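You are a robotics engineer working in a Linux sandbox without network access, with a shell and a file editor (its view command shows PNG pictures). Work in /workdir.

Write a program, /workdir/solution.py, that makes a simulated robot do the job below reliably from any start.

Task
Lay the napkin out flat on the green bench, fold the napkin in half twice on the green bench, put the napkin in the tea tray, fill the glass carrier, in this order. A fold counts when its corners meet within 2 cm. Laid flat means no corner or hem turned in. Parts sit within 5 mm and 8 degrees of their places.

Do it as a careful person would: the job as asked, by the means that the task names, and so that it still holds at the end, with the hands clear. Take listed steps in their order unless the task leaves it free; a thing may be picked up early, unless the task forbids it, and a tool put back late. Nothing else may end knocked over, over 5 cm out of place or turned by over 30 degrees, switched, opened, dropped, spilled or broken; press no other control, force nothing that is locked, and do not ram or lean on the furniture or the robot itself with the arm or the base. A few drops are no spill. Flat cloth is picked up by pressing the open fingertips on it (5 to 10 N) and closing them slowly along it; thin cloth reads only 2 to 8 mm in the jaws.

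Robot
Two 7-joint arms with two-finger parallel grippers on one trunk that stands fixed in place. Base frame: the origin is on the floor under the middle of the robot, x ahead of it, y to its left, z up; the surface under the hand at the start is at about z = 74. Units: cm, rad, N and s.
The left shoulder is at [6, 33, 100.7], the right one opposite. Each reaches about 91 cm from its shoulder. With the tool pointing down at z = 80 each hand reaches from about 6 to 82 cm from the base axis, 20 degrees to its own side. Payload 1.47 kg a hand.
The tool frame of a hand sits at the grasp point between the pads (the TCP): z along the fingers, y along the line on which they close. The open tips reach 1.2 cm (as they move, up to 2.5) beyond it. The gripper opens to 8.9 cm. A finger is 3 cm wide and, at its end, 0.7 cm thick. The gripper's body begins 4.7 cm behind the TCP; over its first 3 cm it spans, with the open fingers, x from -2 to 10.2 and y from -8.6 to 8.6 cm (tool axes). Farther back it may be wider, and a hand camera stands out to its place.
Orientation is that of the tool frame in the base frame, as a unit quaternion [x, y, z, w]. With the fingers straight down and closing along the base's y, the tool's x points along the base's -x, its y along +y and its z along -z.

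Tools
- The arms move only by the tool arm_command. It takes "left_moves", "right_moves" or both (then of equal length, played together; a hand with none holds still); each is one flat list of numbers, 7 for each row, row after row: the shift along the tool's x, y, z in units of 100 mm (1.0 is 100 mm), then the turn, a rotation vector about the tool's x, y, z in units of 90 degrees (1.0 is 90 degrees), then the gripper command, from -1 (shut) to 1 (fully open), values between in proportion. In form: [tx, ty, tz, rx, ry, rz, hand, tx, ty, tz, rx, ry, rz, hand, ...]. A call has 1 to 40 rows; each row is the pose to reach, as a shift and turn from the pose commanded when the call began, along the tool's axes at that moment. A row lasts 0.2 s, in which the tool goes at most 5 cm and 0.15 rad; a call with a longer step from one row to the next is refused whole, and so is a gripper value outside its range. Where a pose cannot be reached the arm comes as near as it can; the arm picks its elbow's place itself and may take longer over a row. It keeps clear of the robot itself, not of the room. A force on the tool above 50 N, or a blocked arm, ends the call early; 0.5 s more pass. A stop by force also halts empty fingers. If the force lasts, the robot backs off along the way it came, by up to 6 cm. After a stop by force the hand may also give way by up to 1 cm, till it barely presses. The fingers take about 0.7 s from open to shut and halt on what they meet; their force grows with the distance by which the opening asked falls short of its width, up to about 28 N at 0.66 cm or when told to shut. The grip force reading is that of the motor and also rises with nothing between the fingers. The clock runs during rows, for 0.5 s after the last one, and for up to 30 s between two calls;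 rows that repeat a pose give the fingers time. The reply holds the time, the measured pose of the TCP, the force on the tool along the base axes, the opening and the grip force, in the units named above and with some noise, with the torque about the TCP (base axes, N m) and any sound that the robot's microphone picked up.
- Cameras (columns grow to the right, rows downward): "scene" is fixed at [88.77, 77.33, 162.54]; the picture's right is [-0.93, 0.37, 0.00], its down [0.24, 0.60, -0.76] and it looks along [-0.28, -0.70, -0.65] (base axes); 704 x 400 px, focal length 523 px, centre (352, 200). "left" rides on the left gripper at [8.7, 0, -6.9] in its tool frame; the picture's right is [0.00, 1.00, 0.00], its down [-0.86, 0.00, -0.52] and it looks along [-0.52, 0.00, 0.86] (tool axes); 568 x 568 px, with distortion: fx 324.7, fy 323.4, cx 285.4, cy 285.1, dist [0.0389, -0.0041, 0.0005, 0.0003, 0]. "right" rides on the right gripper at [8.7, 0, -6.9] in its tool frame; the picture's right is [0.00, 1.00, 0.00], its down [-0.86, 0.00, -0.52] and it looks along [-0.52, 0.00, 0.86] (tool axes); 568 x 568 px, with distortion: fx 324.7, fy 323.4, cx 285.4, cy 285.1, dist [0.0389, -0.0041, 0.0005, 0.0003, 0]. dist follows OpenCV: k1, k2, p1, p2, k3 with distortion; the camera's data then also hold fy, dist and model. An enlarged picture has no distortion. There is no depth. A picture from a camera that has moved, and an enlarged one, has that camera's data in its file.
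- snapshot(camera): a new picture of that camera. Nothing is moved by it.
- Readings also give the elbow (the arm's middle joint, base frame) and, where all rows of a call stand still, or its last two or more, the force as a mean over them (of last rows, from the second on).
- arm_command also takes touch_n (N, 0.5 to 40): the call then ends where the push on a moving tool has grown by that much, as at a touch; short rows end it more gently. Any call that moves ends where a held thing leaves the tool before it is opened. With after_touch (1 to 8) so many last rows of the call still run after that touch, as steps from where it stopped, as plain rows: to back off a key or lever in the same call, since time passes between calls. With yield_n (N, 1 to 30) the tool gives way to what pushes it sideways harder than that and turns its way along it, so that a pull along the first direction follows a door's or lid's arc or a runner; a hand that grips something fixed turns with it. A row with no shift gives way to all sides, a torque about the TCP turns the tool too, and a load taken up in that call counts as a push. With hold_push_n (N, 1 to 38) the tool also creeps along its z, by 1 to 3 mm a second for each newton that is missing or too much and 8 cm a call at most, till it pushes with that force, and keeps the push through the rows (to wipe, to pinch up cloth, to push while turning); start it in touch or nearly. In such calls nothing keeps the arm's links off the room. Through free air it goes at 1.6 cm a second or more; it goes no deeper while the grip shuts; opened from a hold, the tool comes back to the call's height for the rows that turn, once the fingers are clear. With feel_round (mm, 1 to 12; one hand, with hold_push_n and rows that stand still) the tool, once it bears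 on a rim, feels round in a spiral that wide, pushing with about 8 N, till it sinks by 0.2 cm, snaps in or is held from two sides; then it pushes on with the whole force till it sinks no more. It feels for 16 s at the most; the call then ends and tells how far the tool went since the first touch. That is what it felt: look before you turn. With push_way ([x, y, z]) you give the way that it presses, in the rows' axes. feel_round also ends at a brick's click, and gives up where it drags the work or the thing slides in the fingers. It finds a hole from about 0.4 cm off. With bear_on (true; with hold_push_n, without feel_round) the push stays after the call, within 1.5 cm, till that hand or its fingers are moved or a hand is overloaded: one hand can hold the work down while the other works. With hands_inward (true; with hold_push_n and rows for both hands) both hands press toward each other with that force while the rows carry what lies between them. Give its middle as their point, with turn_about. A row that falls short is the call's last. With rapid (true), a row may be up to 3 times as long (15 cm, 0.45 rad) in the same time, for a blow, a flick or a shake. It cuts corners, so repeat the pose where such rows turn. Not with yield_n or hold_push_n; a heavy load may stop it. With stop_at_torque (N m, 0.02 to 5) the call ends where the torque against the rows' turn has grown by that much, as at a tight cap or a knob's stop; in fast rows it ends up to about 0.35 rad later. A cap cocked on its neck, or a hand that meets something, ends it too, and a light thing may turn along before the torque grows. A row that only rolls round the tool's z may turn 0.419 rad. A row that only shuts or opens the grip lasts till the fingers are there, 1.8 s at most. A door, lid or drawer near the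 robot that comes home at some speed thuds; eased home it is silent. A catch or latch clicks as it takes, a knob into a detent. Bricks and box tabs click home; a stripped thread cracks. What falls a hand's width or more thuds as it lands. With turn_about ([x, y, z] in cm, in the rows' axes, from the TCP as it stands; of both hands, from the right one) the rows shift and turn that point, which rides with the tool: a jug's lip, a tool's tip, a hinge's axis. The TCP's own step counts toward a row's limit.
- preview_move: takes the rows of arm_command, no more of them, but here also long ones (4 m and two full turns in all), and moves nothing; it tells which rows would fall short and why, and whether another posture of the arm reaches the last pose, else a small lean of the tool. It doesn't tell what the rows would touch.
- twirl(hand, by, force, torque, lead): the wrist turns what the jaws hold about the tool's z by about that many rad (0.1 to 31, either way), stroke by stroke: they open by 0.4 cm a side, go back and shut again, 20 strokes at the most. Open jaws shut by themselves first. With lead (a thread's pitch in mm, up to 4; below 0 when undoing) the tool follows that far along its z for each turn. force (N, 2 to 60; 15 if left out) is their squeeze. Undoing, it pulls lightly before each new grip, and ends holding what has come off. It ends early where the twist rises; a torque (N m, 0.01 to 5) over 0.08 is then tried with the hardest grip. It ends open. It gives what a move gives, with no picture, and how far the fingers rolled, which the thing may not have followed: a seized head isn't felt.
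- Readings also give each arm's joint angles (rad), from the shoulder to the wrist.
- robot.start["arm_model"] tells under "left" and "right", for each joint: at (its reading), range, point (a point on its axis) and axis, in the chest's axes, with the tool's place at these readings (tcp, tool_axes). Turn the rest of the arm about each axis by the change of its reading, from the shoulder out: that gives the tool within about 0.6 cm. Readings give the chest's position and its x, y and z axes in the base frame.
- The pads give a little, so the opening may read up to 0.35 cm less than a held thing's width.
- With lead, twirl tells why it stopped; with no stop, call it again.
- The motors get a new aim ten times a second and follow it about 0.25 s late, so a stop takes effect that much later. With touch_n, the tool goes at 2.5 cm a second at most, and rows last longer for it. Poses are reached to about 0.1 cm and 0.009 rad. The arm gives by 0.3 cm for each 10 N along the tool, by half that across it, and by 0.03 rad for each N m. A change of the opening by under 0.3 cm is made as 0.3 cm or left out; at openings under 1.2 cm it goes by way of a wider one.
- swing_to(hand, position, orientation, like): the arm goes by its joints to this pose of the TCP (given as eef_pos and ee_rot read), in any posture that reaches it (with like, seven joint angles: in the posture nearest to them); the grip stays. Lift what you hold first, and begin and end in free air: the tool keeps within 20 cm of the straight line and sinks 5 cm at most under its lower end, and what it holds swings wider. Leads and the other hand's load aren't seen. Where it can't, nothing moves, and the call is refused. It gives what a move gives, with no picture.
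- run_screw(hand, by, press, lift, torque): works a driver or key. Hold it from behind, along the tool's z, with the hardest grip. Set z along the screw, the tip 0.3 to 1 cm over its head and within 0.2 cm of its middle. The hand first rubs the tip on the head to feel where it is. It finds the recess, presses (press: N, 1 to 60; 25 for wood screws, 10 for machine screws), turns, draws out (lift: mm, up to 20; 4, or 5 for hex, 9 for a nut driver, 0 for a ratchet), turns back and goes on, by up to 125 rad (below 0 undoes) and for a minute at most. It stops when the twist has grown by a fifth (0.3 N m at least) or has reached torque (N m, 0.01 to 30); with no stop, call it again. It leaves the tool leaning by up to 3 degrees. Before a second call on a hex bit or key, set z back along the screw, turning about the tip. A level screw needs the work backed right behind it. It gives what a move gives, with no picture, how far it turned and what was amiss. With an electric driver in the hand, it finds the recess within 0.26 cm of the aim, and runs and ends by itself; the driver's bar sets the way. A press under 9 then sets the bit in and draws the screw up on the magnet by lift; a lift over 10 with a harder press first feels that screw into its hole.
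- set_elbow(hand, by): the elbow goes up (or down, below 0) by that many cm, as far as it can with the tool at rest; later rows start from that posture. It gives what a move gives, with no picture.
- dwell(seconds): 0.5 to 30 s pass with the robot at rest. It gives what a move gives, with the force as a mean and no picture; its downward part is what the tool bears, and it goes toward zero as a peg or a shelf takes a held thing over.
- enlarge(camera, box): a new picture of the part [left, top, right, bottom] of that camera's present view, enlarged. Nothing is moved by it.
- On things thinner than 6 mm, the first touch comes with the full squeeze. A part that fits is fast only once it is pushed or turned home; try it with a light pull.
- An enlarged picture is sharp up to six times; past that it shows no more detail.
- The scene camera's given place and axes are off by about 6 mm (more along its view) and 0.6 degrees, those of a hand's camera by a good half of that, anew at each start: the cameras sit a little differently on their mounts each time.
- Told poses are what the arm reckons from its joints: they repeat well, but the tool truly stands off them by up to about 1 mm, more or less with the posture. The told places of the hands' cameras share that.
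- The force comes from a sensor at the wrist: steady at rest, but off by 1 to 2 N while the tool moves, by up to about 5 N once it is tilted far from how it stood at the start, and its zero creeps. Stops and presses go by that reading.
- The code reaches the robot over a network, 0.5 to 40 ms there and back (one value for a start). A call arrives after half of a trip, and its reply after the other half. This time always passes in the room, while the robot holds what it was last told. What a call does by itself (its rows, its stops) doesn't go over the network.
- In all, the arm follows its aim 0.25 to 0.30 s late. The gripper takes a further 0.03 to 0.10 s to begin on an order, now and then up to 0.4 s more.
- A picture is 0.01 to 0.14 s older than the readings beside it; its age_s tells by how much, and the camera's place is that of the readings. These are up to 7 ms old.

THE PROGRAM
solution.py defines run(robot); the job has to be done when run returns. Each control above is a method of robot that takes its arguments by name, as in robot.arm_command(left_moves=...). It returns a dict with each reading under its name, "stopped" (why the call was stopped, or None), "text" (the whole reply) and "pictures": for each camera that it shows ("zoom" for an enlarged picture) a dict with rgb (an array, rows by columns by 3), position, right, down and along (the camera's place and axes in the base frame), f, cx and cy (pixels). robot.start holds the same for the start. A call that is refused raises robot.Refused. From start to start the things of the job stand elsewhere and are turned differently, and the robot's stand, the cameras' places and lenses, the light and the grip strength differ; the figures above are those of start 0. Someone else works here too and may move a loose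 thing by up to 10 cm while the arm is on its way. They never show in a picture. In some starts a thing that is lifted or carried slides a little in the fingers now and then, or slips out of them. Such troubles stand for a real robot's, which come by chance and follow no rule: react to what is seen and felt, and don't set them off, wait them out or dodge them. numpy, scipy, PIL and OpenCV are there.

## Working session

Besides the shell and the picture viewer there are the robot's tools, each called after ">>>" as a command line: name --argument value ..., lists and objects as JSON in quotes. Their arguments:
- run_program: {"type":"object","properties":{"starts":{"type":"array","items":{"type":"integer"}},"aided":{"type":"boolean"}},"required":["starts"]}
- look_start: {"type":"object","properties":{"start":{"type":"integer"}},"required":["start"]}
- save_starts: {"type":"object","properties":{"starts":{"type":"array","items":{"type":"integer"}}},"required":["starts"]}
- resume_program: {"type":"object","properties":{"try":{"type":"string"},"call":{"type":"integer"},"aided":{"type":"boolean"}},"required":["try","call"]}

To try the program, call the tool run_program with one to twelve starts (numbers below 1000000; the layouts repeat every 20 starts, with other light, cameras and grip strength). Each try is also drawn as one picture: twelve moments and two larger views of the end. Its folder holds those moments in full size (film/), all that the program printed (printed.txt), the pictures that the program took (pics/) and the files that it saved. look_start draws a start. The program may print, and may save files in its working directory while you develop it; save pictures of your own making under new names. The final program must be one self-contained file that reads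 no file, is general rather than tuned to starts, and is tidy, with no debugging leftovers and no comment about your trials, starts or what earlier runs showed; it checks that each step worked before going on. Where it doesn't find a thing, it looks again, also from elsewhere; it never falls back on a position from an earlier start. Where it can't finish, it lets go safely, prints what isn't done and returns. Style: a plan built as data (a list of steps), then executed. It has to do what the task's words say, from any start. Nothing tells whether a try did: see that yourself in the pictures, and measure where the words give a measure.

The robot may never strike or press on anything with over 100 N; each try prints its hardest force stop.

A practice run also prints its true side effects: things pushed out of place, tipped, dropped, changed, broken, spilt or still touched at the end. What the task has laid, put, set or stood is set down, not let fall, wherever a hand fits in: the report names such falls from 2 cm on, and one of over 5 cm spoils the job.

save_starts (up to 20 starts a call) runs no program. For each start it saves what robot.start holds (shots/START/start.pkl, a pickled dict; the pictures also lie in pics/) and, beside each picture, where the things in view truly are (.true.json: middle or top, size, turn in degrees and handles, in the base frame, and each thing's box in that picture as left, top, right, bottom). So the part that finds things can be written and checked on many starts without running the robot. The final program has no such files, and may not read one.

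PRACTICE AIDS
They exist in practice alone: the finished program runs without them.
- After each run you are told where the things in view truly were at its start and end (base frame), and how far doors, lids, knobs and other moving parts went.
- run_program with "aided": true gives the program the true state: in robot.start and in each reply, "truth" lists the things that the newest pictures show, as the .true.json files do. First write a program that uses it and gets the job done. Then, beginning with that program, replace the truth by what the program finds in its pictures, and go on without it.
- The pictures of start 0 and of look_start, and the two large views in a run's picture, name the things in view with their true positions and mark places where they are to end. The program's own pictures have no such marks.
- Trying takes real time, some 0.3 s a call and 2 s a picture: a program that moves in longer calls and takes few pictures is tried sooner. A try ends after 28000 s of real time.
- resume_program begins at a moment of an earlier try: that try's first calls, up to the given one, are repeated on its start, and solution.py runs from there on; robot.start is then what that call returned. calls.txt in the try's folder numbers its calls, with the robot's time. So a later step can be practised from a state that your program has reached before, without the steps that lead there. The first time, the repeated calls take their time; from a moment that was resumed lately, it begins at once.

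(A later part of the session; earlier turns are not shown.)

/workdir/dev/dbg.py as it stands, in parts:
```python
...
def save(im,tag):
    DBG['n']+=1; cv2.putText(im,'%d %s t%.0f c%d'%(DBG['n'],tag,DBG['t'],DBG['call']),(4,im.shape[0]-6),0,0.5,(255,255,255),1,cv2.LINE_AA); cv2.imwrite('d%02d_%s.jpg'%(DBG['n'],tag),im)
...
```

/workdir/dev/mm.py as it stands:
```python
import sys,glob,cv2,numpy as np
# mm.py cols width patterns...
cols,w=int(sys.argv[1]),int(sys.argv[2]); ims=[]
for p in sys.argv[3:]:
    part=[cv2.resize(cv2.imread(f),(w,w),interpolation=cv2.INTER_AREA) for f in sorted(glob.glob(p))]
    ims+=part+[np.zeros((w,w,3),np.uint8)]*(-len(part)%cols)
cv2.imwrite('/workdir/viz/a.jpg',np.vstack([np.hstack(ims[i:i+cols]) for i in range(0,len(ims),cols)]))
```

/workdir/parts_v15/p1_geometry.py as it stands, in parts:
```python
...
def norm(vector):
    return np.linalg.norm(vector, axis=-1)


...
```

```bash
cd /workdir; cat > dev/w2.py <<'EOF'
import pickle,numpy as np,cv2
out=pickle.load(open('viz/w1.pkl','rb')); out.sort(key=lambda o:tuple(o[1].round(1)))
def resid(g,p):
    a,b=g-g.mean(0),p-p.mean(0); U,S,Vt=np.linalg.svd(b.T@a); R=U@Vt; s=S.sum()/(a**2).sum()
    return b@R/s-a
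tiles=[]
for name,m,g,flat,h,strip in out:
    im=np.full((420,330,3),255,np.uint8)
    def draw(g,r,off,shape,col):
        P=g+5*r; px=np.stack([165-P[:,1]*7,off-P[:,0]*7],-1).reshape(*shape,2).astype(np.int32)
        for l in list(px)+list(px.transpose(1,0,2)): cv2.polylines(im,[np.ascontiguousarray(l)],False,col,1,cv2.LINE_AA)
    draw(g,resid(g,flat),150,(11,11),(0,0,200))
    if strip is not None: draw(h,resid(h,strip),415,(5,11),(200,0,0))
    cv2.putText(im,name+' '+str(m.round(1)),(2,14),0,0.42,(0,0,0),1,cv2.LINE_AA); tiles.append(im)
cv2.imwrite('viz/a.png',np.vstack([np.hstack(tiles[i:i+4]) for i in range(0,16,4)]))
EOF
python3 dev/w2.py
```

```text
(no output)
```

View /workdir/viz/a.png

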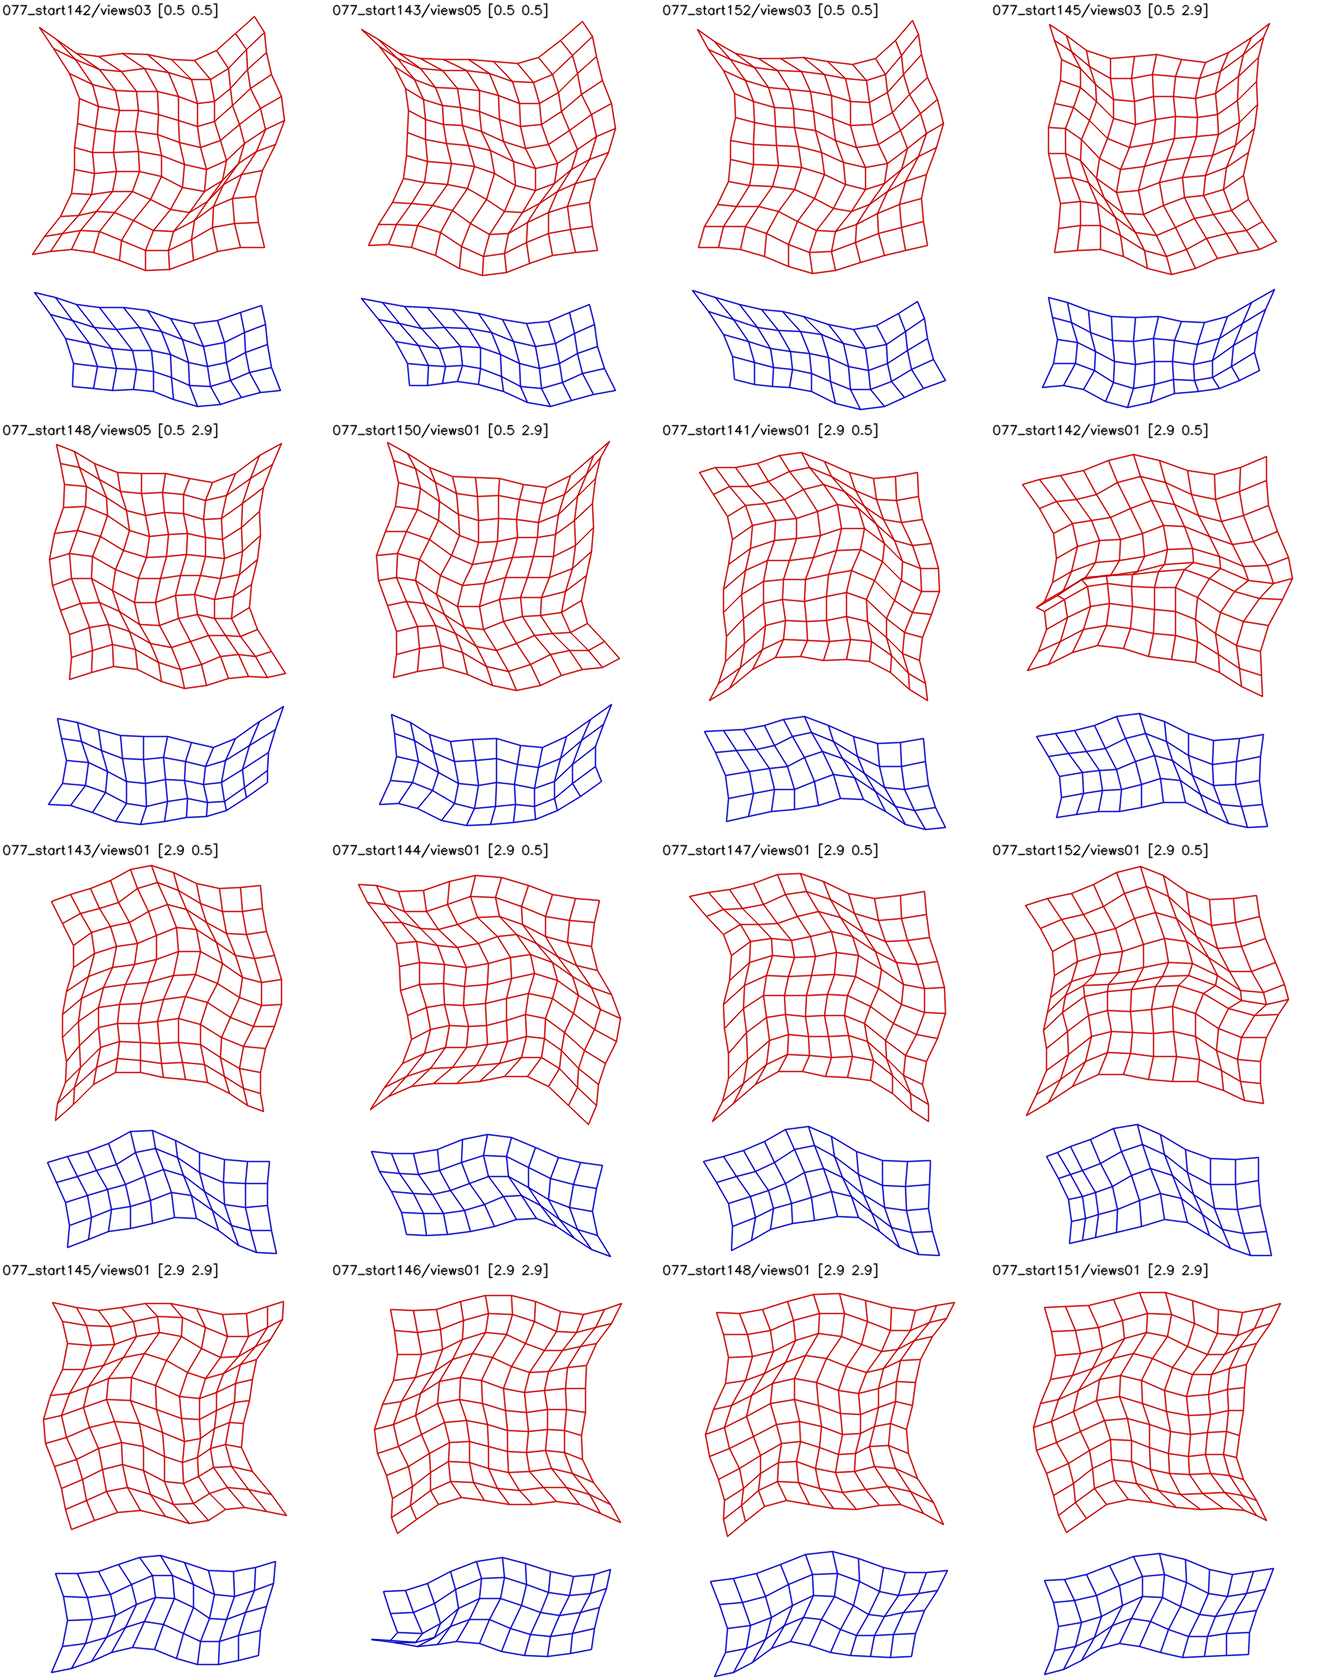

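```bash
cd /workdir; cat > dev/w3.py <<'EOF'
import pickle,numpy as np
np.set_printoptions(precision=2,suppress=True,linewidth=200)
out=pickle.load(open('viz/w1.pkl','rb'))
def resid(g,p):
    a,b=g-g.mean(0),p-p.mean(0); U,S,Vt=np.linalg.svd(b.T@a); R=U@Vt; s=S.sum()/(a**2).sum()
    return b@R/s-a,s
def canon(r,m,T):
    r=r.reshape(11,11,2).copy()
    if m[0]>1: r=r[::-1]*(-1,1)
    if m[1]>1: r=r[:,::-1]*(1,-1)
    if T: r=r.transpose(1,0,2)[...,::-1]
    return r
g=out[0][2]; A=np.c_[g,np.ones(len(g))]
def unaff(r): r=r.reshape(-1,2); return r-A@np.linalg.lstsq(A,r,rcond=None)[0]
R=[resid(o[2],o[3])[0] for o in out]
ref=unaff(canon(R[3],out[3][1],0))
for it in range(3):
    Ts=[int(np.argmin([np.abs(unaff(canon(r,o[1],T))-ref).mean() for T in (0,1)])) for r,o in zip(R,out)]
    ref=np.median([unaff(canon(r,o[1],T)) for r,o,T in zip(R,out,Ts)],0)
for r,o,T in zip(R,out,Ts):
    print(o[0],o[1],T,[round(float(np.sqrt(((unaff(canon(r,o[1],t))-ref)**2).mean())),3) for t in (0,1)],'rms',np.sqrt((unaff(r)**2).mean()).round(2),'affine',np.linalg.lstsq(A,canon(r,o[1],T).reshape(-1,2),rcond=None)[0][:2].ravel()*17,resid(o[2],o[3])[1].round(3))
M=np.median([canon(r,o[1],T) for r,o,T in zip(R,out,Ts)],0)
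print(M[::-1,::-1,0]); print(M[::-1,::-1,1]); np.save('viz/shape.npy',M)
EOF
python3 dev/w3.py
```

```text
077_start141/views01 [2.89 0.46] 0 [0.08, 0.233] rms 0.35 affine [ 0.01 -0.16 -0.16 -0.01] 1.005
077_start142/views01 [2.89 0.46] 0 [0.191, 0.281] rms 0.35 affine [-0.37 -0.03 -0.03  0.37] 0.985
077_start142/views03 [0.46 0.46] 1 [0.219, 0.086] rms 0.37 affine [-0.04 -0.21 -0.21  0.04] 0.999
077_start143/views01 [2.89 0.46] 0 [0.081, 0.258] rms 0.31 affine [ 0.04  0.04  0.04 -0.04] 1.01
077_start143/views05 [0.46 0.46] 1 [0.213, 0.108] rms 0.38 affine [-0.02  0.05  0.05  0.02] 1.004
077_start144/views01 [2.89 0.46] 1 [0.223, 0.073] rms 0.35 affine [ 0.07 -0.27 -0.27 -0.07] 0.978
077_start145/views01 [2.89 2.89] 1 [0.328, 0.181] rms 0.28 affine [-0.04 -0.06 -0.06  0.04] 0.998
077_start145/views03 [0.46 2.89] 0 [0.085, 0.229] rms 0.33 affine [ 0.05 -0.07 -0.07 -0.05] 1.004
077_start146/views01 [2.89 2.89] 1 [0.202, 0.053] rms 0.29 affine [ 0.02 -0.12 -0.12 -0.02] 1.009
077_start147/views01 [2.89 0.46] 0 [0.072, 0.235] rms 0.34 affine [-0.06 -0.25 -0.25  0.06] 1.004
077_start148/views01 [2.89 2.89] 1 [0.229, 0.092] rms 0.27 affine [-0.01 -0.24 -0.24  0.01] 0.989
077_start148/views05 [0.46 2.89] 0 [0.096, 0.213] rms 0.26 affine [ 0.08 -0.16 -0.16 -0.08] 0.992
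077_start150/views01 [0.46 2.89] 0 [0.047, 0.217] rms 0.32 affine [ 0.02 -0.06 -0.06 -0.02] 0.99
077_start151/views01 [2.89 2.89] 1 [0.244, 0.076] rms 0.3 affine [-0.01 -0.06 -0.06  0.01] 1.003
077_start152/views01 [2.89 0.46] 0 [0.132, 0.266] rms 0.33 affine [-0.28 -0.01 -0.01  0.28] 0.99
077_start152/views03 [0.46 0.46] 1 [0.214, 0.098] rms 0.36 affine [-0.01 -0.03 -0.03  0.01] 1.005
[[ 0.6   0.24 -0.29 -0.6  -0.55 -0.42 -0.42 -0.37 -0.05  0.35  0.61]
 [ 0.66  0.25 -0.27 -0.47 -0.41 -0.35 -0.37 -0.29  0.05  0.49  0.71]
 [ 0.73  0.18 -0.27 -0.4  -0.36 -0.32 -0.4  -0.29  0.14  0.54  0.71]
 [ 0.65  0.11 -0.25 -0.3  -0.26 -0.35 -0.45 -0.23  0.22  0.59  0.62]
 [ 0.6   0.1  -0.24 -0.23 -0.25 -0.4  -0.44 -0.19  0.27  0.53  0.49]
 [ 0.58  0.05 -0.18 -0.17 -0.23 -0.4  -0.42 -0.1   0.32  0.48  0.41]
 [ 0.48 -0.   -0.14 -0.13 -0.26 -0.45 -0.41 -0.03  0.35  0.43  0.31]
 [ 0.38 -0.01 -0.1  -0.12 -0.3  -0.48 -0.43 -0.    0.33  0.32  0.2 ]
 [ 0.35  0.04 -0.03 -0.1  -0.33 -0.52 -0.38  0.03  0.31  0.26  0.12]
 [ 0.36  0.09  0.06 -0.07 -0.36 -0.51 -0.28  0.11  0.31  0.21  0.08]
 [ 0.42  0.18  0.1  -0.06 -0.32 -0.44 -0.23  0.12  0.24  0.13  0.02]]
[[ 0.3   0.34  0.3   0.21  0.13  0.05 -0.   -0.07 -0.1  -0.08 -0.03]
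 [ 0.05  0.11  0.07  0.06 -0.   -0.04 -0.04 -0.07 -0.05  0.02  0.1 ]
 [-0.21 -0.08 -0.09 -0.05 -0.05  0.    0.04  0.07  0.1   0.19  0.21]
 [-0.23 -0.12 -0.04  0.01  0.05  0.08  0.11  0.09  0.09  0.14  0.11]
 [-0.16 -0.06 -0.02 -0.01 -0.02 -0.04 -0.07 -0.12 -0.09 -0.12 -0.14]
 [-0.21 -0.14 -0.14 -0.17 -0.2  -0.27 -0.34 -0.35 -0.36 -0.35 -0.35]
 [-0.34 -0.32 -0.34 -0.34 -0.36 -0.39 -0.44 -0.45 -0.42 -0.37 -0.33]
 [-0.44 -0.38 -0.38 -0.35 -0.32 -0.29 -0.28 -0.26 -0.22 -0.17 -0.12]
 [-0.28 -0.14 -0.1  -0.04  0.01  0.05  0.05  0.06  0.07  0.09  0.12]
 [ 0.15  0.29  0.37  0.39  0.42  0.41  0.36  0.28  0.24  0.2   0.18]
 [ 0.6   0.7   0.74  0.71  0.7   0.62  0.51  0.41  0.3   0.22  0.15]]
```

```bash
cd /workdir; cat > dev/w4.py <<'EOF'
import pickle,numpy as np,itertools
from scipy.interpolate import RegularGridInterpolator as RG
np.set_printoptions(precision=1,suppress=True,linewidth=200,floatmode='fixed',sign=' ')
M=np.load('viz/shape.npy'); ax=np.linspace(-15,15,11)
def shape(m,T):
    r=M.copy()
    if T: r=r.transpose(1,0,2)[...,::-1]
    if m[1]>1: r=r[:,::-1]*(1,-1)
    if m[0]>1: r=r[::-1]*(-1,1)
    f=RG((ax,ax),r,bounds_error=False,fill_value=None)
    return lambda p:np.array(p,float)+f(np.array(p,float)).reshape(np.shape(p))
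def refl(x,a,b):
    d=(b-a)/np.linalg.norm(b-a); return 2*(a+np.outer((x-a)@d,d)).reshape(x.shape)-x
H=16.75
if __name__=='__main__':
  for m0,m1,T in itertools.product((0.5,2.9),(0.5,2.9),(0,1)):
    X=shape((m0,m1),T); a,b=X((0,14.25)),X((0,-14.25))
    B=lambda p:refl(X(p),a,b)
    To,Bo,Ti,Bi=X((H,H)),X((H,-H)),B((-H,H)),B((-H,-H))
    c,d=X((2.2,0)),X((15,0)); ci,di=B((-2.2,0)),B((-15,0))
    print((m0,m1,T),'L',Ti-To,'R',Bi-Bo,'| Bo-To',refl(Bo,c,d)-To,'Bi-Ti own',refl(Bi,ci,di)-Ti,'Bi-To outer chord',refl(Bi,c,d)-To,'| inner mid - outer mid',di-d,'bow',X((0,0))[0]-(a+b)[0]/2)
EOF
python3 dev/w4.py
cat > dev/w5.py <<'EOF'
import sys,re,glob,numpy as np,ast
np.set_printoptions(precision=1,suppress=True,linewidth=200,floatmode='fixed',sign=' ')
CL={'141':['B0'],'142':['B0','A1'],'143':['B0','A1'],'144':['B1'],'145':['D1','C0'],'146':['D1'],'147':['B0'],'148':['D1','C0'],'150':['C0'],'151':['D1'],'152':['B0','A1']}
def C_of(l):
    m=re.search(r'\[\[.*?\]\]',l); return np.array(ast.literal_eval(m.group(0)))
rows=[]
for d in sorted(glob.glob('runs/077*')):
    o=None; k=-1
    for l in open(d+'/log.txt'):
        w=l.split()
        if len(w)<2: continue
        if w[1]=='FLAT':
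            C=C_of(l)[:,:2]; C=C-C.mean(0); o=[(C@v).argmax() for v in ((1,1),(-1,1),(-1,-1),(1,-1))]; n=0; C1=None; k+=1; ag=0
        if o is None: continue
        if w[1]=='AGAIN': ag+=1
        if w[1]=='sides': n+=1
        if w[1]=='shut': wid=l.split('shut')[1].split('call')[0]
        if w[1]=='fold1' and 'pairs' in l and C1 is None: C1=C_of(l[l.index('call'):])[o]; ag1=ag
        if w[1]=='hung' and w[2]=='way': way=float(w[3])
        if w[1]=='fold2' and 'pairs' in l and n:
            C=C_of(l[l.index('call'):])[o]
            v=np.array([np.cos(np.radians(way+180)),np.sin(np.radians(way+180))]); u=np.array([v[1],-v[0]]); P=(C-C[0])[:,:2]@np.array([u,v]).T
            rows.append((CL[d[-3:]][k],d[-3:],ag1,n,'L',(C1[1]-C1[0])[:2],'R',(C1[2]-C1[3])[:2],'| Ti',P[1],'Bi',P[2],'Bo',P[3],wid)); o=None
for r in sorted(rows,key=lambda r:r[0]): print(*r)
EOF
python3 dev/w5.py
```

```text
(0.5, 0.5, 0) L [-0.4  0.4] R [ 0.2  0.1] | Bo-To [-0.4 -0.2] Bi-Ti own [-2.0  0.4] Bi-To outer chord [-0.2 -0.3] | inner mid - outer mid [ 1.7  0.5] bow -0.8350126462448291
(0.5, 0.5, 1) L [-0.4  0.6] R [ 0.3  0.0] | Bo-To [-1.8  0.0] Bi-Ti own [-2.4  0.1] Bi-To outer chord [-1.5  0.1] | inner mid - outer mid [ 1.1  0.4] bow -0.5644259362650292
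(0.5, 2.9, 0) L [ 0.2 -0.1] R [-0.4 -0.4] | Bo-To [ 0.4  0.1] Bi-Ti own [ 1.9 -0.6] Bi-To outer chord [ 0.0  0.5] | inner mid - outer mid [ 1.7 -0.5] bow -0.8350126462448291
(0.5, 2.9, 1) L [ 0.3 -0.0] R [-0.4 -0.6] | Bo-To [ 1.8 -0.3] Bi-Ti own [ 2.3 -0.6] Bi-To outer chord [ 1.5  0.4] | inner mid - outer mid [ 1.1 -0.4] bow -0.5644259362650292
(2.9, 0.5, 0) L [ 0.4 -0.4] R [-0.2 -0.1] | Bo-To [-2.0  0.4] Bi-Ti own [-0.4 -0.2] Bi-To outer chord [-2.2  0.5] | inner mid - outer mid [-1.7 -0.5] bow 0.8350126462448291
(2.9, 0.5, 1) L [ 0.4 -0.6] R [-0.3  0.0] | Bo-To [-2.4  0.2] Bi-Ti own [-1.8  0.1] Bi-To outer chord [-2.7  0.1] | inner mid - outer mid [-1.1 -0.4] bow 0.5644259362650292
(2.9, 2.9, 0) L [-0.2  0.1] R [ 0.4  0.4] | Bo-To [ 1.9 -0.7] Bi-Ti own [ 0.4  0.1] Bi-To outer chord [ 2.3 -1.1] | inner mid - outer mid [-1.7  0.5] bow 0.8350126462448291
(2.9, 2.9, 1) L [-0.3 -0.0] R [ 0.4  0.6] | Bo-To [ 2.3 -0.5] Bi-Ti own [ 1.8 -0.2] Bi-To outer chord [ 2.6 -1.2] | inner mid - outer mid [-1.1  0.4] bow 0.5644259362650292
A1 142 0 2 L [-0.9  0.1] R [ 0.0 -0.7] | Ti [-1.2  0.3] Bi [ 0.5 -2.7] Bo [-1.2 -6.5]  [0.32, 0.32] 
A1 143 0 2 L [-0.3 -0.8] R [-0.2 -0.5] | Ti [-1.1  0.4] Bi [-3.7  2.7] Bo [-1.9 -0.6]  [0.27, 0.27] 
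A1 152 0 3 L [-0.9 -0.2] R [ 0.1 -0.6] | Ti [-1.5  0.3] Bi [ 0.4 -0.2] Bo [ 0.6 -2.1]  [0.28, 0.28] 
B0 141 0 1 L [-0.1  1.3] R [-0.2  0.2] | Ti [-0.1  1.7] Bi [-1.3  0.4] Bo [-0.8  0.1]  [0.29, 0.29] 
B0 142 1 1 L [ 1.0  0.1] R [-0.1 -0.1] | Ti [ 1.0  0.2] Bi [-3.2  1.5] Bo [-1.7 -0.5]  [0.27, 0.32] 
B0 143 0 1 L [ 0.1 -0.1] R [-0.1  0.3] | Ti [ 0.8  0.0] Bi [-0.4 -0.0] Bo [-0.5 -0.8]  [0.24, 0.27] 
B0 147 0 1 L [ 0.2  0.3] R [-0.1  0.5] | Ti [-0.6  1.6] Bi [-1.1 -0.3] Bo [-0.7 -0.9]  [0.25, 0.25] 
B0 152 1 1 L [ 0.7  0.4] R [ 0.1 -0.6] | Ti [ 1.0  0.2] Bi [-3.5 -0.3] Bo [-1.0 -0.7]  [0.31, 0.28] 
B1 144 0 1 L [ 0.2 -0.1] R [-0.4  0.2] | Ti [-0.8  2.2] Bi [ 0.1  0.3] Bo [ 1.2 -0.7]  [0.29, 0.24] 
C0 145 0 1 L [-0.8  0.4] R [-2.1  2.6] | Ti [-0.4  0.9] Bi [-2.9 -1.8] Bo [ 0.9 -1.6]  [0.29, 0.29] 
C0 148 0 1 L [-0.2  1.0] R [ 1.3  0.9] | Ti [-1.1  2.3] Bi [ 0.4 -0.1] Bo [ 0.0 -0.5]  [0.28, 0.31] 
C0 150 0 1 L [-0.3  0.8] R [ 0.1  0.7] | Ti [-0.4  2.4] Bi [ 1.1  0.2] Bo [ 1.1 -0.4]  [0.29, 0.29] 
D1 145 0 1 L [-0.4  0.0] R [-0.1 -1.3] | Ti [-3.2  1.7] Bi [-0.3  1.9] Bo [ 0.5 -0.7]  [0.29, 0.29] 
D1 146 0 1 L [ 2.5 -1.2] R [-0.3 -2.1] | Ti [ 1.7 -0.2] Bi [ 2.3  4.7] Bo [ 3.6  1.3]  [0.4, 0.28] 
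D1 148 0 3 L [-0.4  0.2] R [ 0.2 -0.2] | Ti [-2.5  2.2] Bi [ 2.0  2.2] Bo [ 2.6 -0.1]  [0.31, 0.28] 
D1 151 0 1 L [-0.1 -0.5] R [-0.2 -0.6] | Ti [-1.6  0.4] Bi [ 2.5  1.7] Bo [ 3.0 -0.4]  [0.37, 0.28] 
```

```bash
cd /workdir; for d in runs/077*; do echo $d; grep -h "AGAIN\|weaves\|sides\|shut\|FLAT" $d/log.txt | cut -c1-110; grep -h -A1 "weaves" $d/log.txt | grep -v weaves | cut -c1-60 >/dev/null; grep -h -A3 "weaves" $d/log.txt | grep lifted; done 2>&1 | grep -v FLAT | head -120; python3 dev/mm.py 4 400 'runs/077_start14[1378]/d*fold1.jpg' 
```

```text
runs/077_start141
369 weaves [(100, [2.89, 0.46], [49.79, -14.71]), (100, [2.89, 0.46], [49.99, -15.22])]
438 sides -16.98 -0.08 [([36.73, -12.71], 91.82), ([49.46, -11.7], 89.44)]
452 shut [0.29, 0.29] call 245 [[48.8, 3.2, 74.3], [50.6, -25.6, 74.1], [50.7, -25.7, 74.2], [49.0, 2.0, 75.0]
510 shut [0.41] call 274 [[50.7, -5.4, 74.2], [49.5, -6.9, 74.2], [50.0, -7.1, 74.1], [50.7, -6.8, 74.8]] 0.17
380 lifted [0.2, 0.2]
runs/077_start142
247 weaves [(100, [2.89, 0.46], [50.03, -9.43]), (100, [2.89, 0.46], [50.03, -9.21])]
260 AGAIN [0.15, 0.2]
273 weaves [(100, [2.89, 0.46], [49.83, -9.14]), (100, [2.89, 0.46], [49.91, -9.36])]
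306 sides -16.82 0.0 [([36.19, -11.72], 90.87), ([49.02, -11.22], 89.40)]
316 shut [0.27, 0.32] call 166 [[50.3, 3.0, 74.2], [49.7, -25.8, 74.1], [49.9, -25.4, 74.6], [49.2, 2.8, 75.3]
443 weaves [(100, [0.46, 0.46], [48.54, -13.53]), (100, [0.46, 0.46], [48.44, -13.13])]
473 sides -15.99 0.0 [([36.23, -11.24], 85.32), ([48.17, -10.86], 86.87)]
484 shut [0.53, 0.27] call 257 [[50.0, 3.0, 74.1], [49.1, 3.1, 74.1], [49.1, -25.8, 74.1], [49.5, -24.1, 75.1]
484 AGAIN [0.53, 0.27]
498 sides -16.26 0.0 [([36.54, -11.56], 88.81), ([48.36, -10.85], 87.53)]
507 shut [0.32, 0.32] call 271 [[49.7, 2.9, 74.1], [48.9, 3.0, 74.1], [50.3, -25.1, 74.1], [50.6, -23.5, 75.1]
260 lifted [0.15, 0.2]
285 lifted [0.2, 0.2]
451 lifted [0.2, 0.2]
runs/077_start143
191 weaves [(100, [2.89, 0.46], [49.69, -20.64]), (100, [2.89, 0.46], [49.47, -20.54])]
225 sides -17.05 0.0 [([36.16, -20.11], 91.71), ([49.27, -19.62], 88.78)]
237 shut [0.24, 0.27] call 121 [[49.7, -5.5, 74.2], [50.1, -33.4, 74.1], [50.3, -33.5, 74.3], [49.3, -5.6, 74.
296 shut [0.71] call 149 [[50.7, -13.3, 74.1], [49.5, -13.2, 74.1], [49.3, -14.1, 74.1], [49.6, -13.3, 74.3]] 
344 shut [0.71] call 175 [[51.0, -45.9, 74.6], [50.0, -46.0, 74.5], [50.5, -47.9, 74.5], [49.4, -45.6, 74.6]] 
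489 weaves [(100, [0.46, 0.46], [48.01, -19.17]), (100, [0.46, 0.46], [48.11, -19.27])]
525 sides -16.29 0.0 [([36.13, -19.69], 85.47), ([48.17, -19.17], 87.52)]
537 shut [0.92, 0.27] call 279 [[50.6, -5.1, 74.1], [49.7, -4.9, 74.1], [49.9, -34.0, 74.3], [50.4, -32.4, 74.
537 AGAIN [0.92, 0.27]
551 sides -16.48 0.0 [([36.64, -20.1], 87.32), ([48.75, -19.03], 87.22)]
566 shut [0.27, 0.27] call 293 [[49.7, -5.2, 74.1], [49.1, -5.4, 74.1], [49.2, -34.8, 74.3], [50.4, -32.5, 74.
205 lifted [0.2, 0.2]
500 lifted [0.2, 0.2]
runs/077_start144
303 weaves [(100, [2.89, 0.46], [49.25, -26.1]), (100, [2.89, 0.46], [49.22, -26.02])]
374 sides -17.22 -0.07 [([36.3, -23.97], 92.61), ([49.17, -23.1], 91.12)]
389 shut [0.29, 0.24] call 212 [[48.0, -8.5, 74.7], [47.9, -9.0, 74.5], [50.7, -36.8, 74.2], [50.1, -36.8, 74.
315 lifted [0.19, 0.19]
runs/077_start145
144 weaves [(100, [2.89, 2.89], [49.68, -15.53]), (100, [2.89, 2.89], [49.7, -15.81])]
178 sides -16.85 -0.11 [([35.79, -16.12], 85.93), ([48.48, -16.84], 87.27)]
189 shut [0.29, 0.29] call 108 [[49.3, -31.9, 74.1], [49.4, -30.2, 74.1], [50.1, -2.9, 74.1], [48.9, -2.4, 74.
439 weaves [(100, [0.46, 2.89], [48.28, -15.74]), (100, [0.46, 2.89], [48.18, -15.55])]
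474 sides -15.86 0.0 [([36.08, -16.23], 92.62), ([47.88, -16.79], 88.23)]
485 shut [0.29, 0.29] call 267 [[50.2, -30.9, 75.0], [49.3, -2.9, 74.2], [48.3, -1.9, 74.7], [47.9, -28.5, 74.
158 lifted [0.2, 0.2]
455 lifted [0.2, 0.2]
runs/077_start146
554 weaves [(100, [2.89, 2.89], [50.9, -28.83]), (100, [2.89, 2.89], [50.68, -29.1])]
587 sides -16.72 0.0 [([35.96, -28.75], 90.99), ([48.58, -28.92], 93.18)]
599 shut [0.4, 0.28] call 331 [[50.6, -45.4, 74.5], [51.0, -42.6, 74.6], [48.2, -15.5, 75.0], [50.7, -16.8, 74
567 lifted [0.2, 0.2]
runs/077_start147
329 weaves [(100, [2.89, 0.46], [49.64, -25.75]), (100, [2.89, 0.46], [49.54, -25.36])]
395 sides -17.15 0.0 [([36.33, -25.7], 90.96), ([49.51, -24.94], 88.74)]
409 shut [0.25, 0.25] call 217 [[49.8, -10.0, 74.2], [50.6, -38.6, 74.1], [50.7, -39.1, 74.2], [49.9, -10.7, 7
337 lifted [0.19, 0.19]
runs/077_start148
224 weaves [(100, [2.89, 2.89], [49.69, -15.27]), (100, [2.89, 2.89], [49.78, -15.16])]
256 sides -16.80 -0.10 [([36.52, -17.02], 84.97), ([49.09, -18.53], 85.92)]
266 shut [0.68, 0.28] call 136 [[50.3, -33.0, 74.1], [50.0, -32.3, 74.2], [50.5, -5.0, 74.1], [50.0, -4.2, 74.
266 AGAIN [0.68, 0.28]
281 sides -16.90 0.0 [([36.92, -17.48], 83.82), ([49.76, -19.06], 85.07)]
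292 shut [0.87, 0.31] call 150 [[50.3, -33.9, 74.1], [50.2, -32.8, 74.2], [51.4, -5.9, 74.1], [50.3, -4.5, 74.
292 AGAIN [0.87, 0.31]
306 sides -16.85 0.0 [([36.48, -17.49], 84.06), ([49.17, -19.1], 85.49)]
321 shut [0.31, 0.28] call 164 [[50.1, -33.9, 74.1], [49.7, -33.1, 74.2], [51.1, -5.5, 74.1], [49.9, -4.2, 74.
522 weaves [(100, [0.46, 2.89], [48.22, -16.75]), (100, [0.46, 2.89], [48.11, -17.03])]
556 sides -15.46 0.0 [([35.57, -18.], 84.90), ([46.66, -19.49], 82.19)]
570 shut [0.28, 0.31] call 299 [[48.1, -33.9, 74.1], [50.1, -5.8, 74.4], [49.8, -4.3, 74.1], [49.2, -33.2, 74.
234 lifted [0.19, 0.19]
533 lifted [0.19, 0.19]
runs/077_start149
runs/077_start150
423 weaves [(100, [0.46, 2.89], [47.93, -12.7]), (100, [0.46, 2.89], [47.52, -12.7])]
496 sides -15.36 0.0 [([36.64, -14.25], 90.63), ([47.69, -14.53], 89.02)]
507 shut [0.29, 0.29] call 279 [[50.5, -28.5, 74.1], [50.1, -0.6, 74.4], [49.9, 0.9, 74.2], [51.0, -28.2, 74.2
439 lifted [0.23, 0.2]
runs/077_start151
276 weaves [(100, [2.89, 2.89], [50.03, -15.05]), (100, [2.89, 2.89], [50.34, -15.14])]
318 sides -16.87 -0.20 [([36.77, -15.08], 86.12), ([49.45, -16.27], 87.19)]
334 shut [0.37, 0.28] call 170 [[50.5, -30.8, 74.1], [50.5, -29.8, 74.2], [50.4, -2.6, 74.5], [50.0, -2.9, 74.
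296 lifted [0.21, 0.21]
runs/077_start152
204 weaves [(100, [2.89, 0.46], [50.04, -15.14]), (100, [2.89, 0.46], [50.14, -15.52])]
221 AGAIN [0.15, 0.19]
236 weaves [(100, [2.89, 0.46], [50.35, -14.93]), (100, [2.89, 0.46], [50.45, -15.33])]
270 sides -16.83 0.0 [([36.79, -13.08], 91.23), ([49.67, -12.36], 89.01)]
280 shut [0.31, 0.28] call 145 [[50.6, 2.0, 74.2], [50.2, -26.9, 74.1], [50.4, -26.0, 74.3], [49.7, 1.7, 74.4]
406 weaves [(100, [0.46, 0.46], [48.91, -16.14]), (100, [0.46, 0.46], [48.91, -15.83])]
435 sides -15.88 0.0 [([36.61, -13.06], 86.06), ([48.37, -12.39], 87.57)]
449 shut [0.93, 0.28] call 235 [[50.5, 1.5, 74.3], [49.7, 1.4, 74.4], [50.4, -27.2, 74.1], [50.3, -25.8, 74.2]
449 AGAIN [0.93, 0.28]
464 sides -16.00 0.0 [([37., -13.57], 87.29), ([48.58, -12.11], 88.77)]
475 shut [0.81, 0.28] call 249 [[50.1, 1.5, 74.2], [49.2, 1.5, 74.4], [50.8, -27.2, 74.1], [50.8, -25.6, 74.2]
475 AGAIN [0.81, 0.28]
488 sides -15.94 0.0 [([36.44, -14.13], 87.52), ([47.68, -12.18], 89.19)]
502 shut [0.28, 0.28] call 264 [[49.2, 1.5, 74.3], [48.3, 1.3, 74.4], [51.1, -27.5, 74.1], [51.3, -25.4, 74.2]
221 lifted [0.15, 0.19]
250 lifted [0.19, 0.19]
415 lifted [0.19, 0.19]
```

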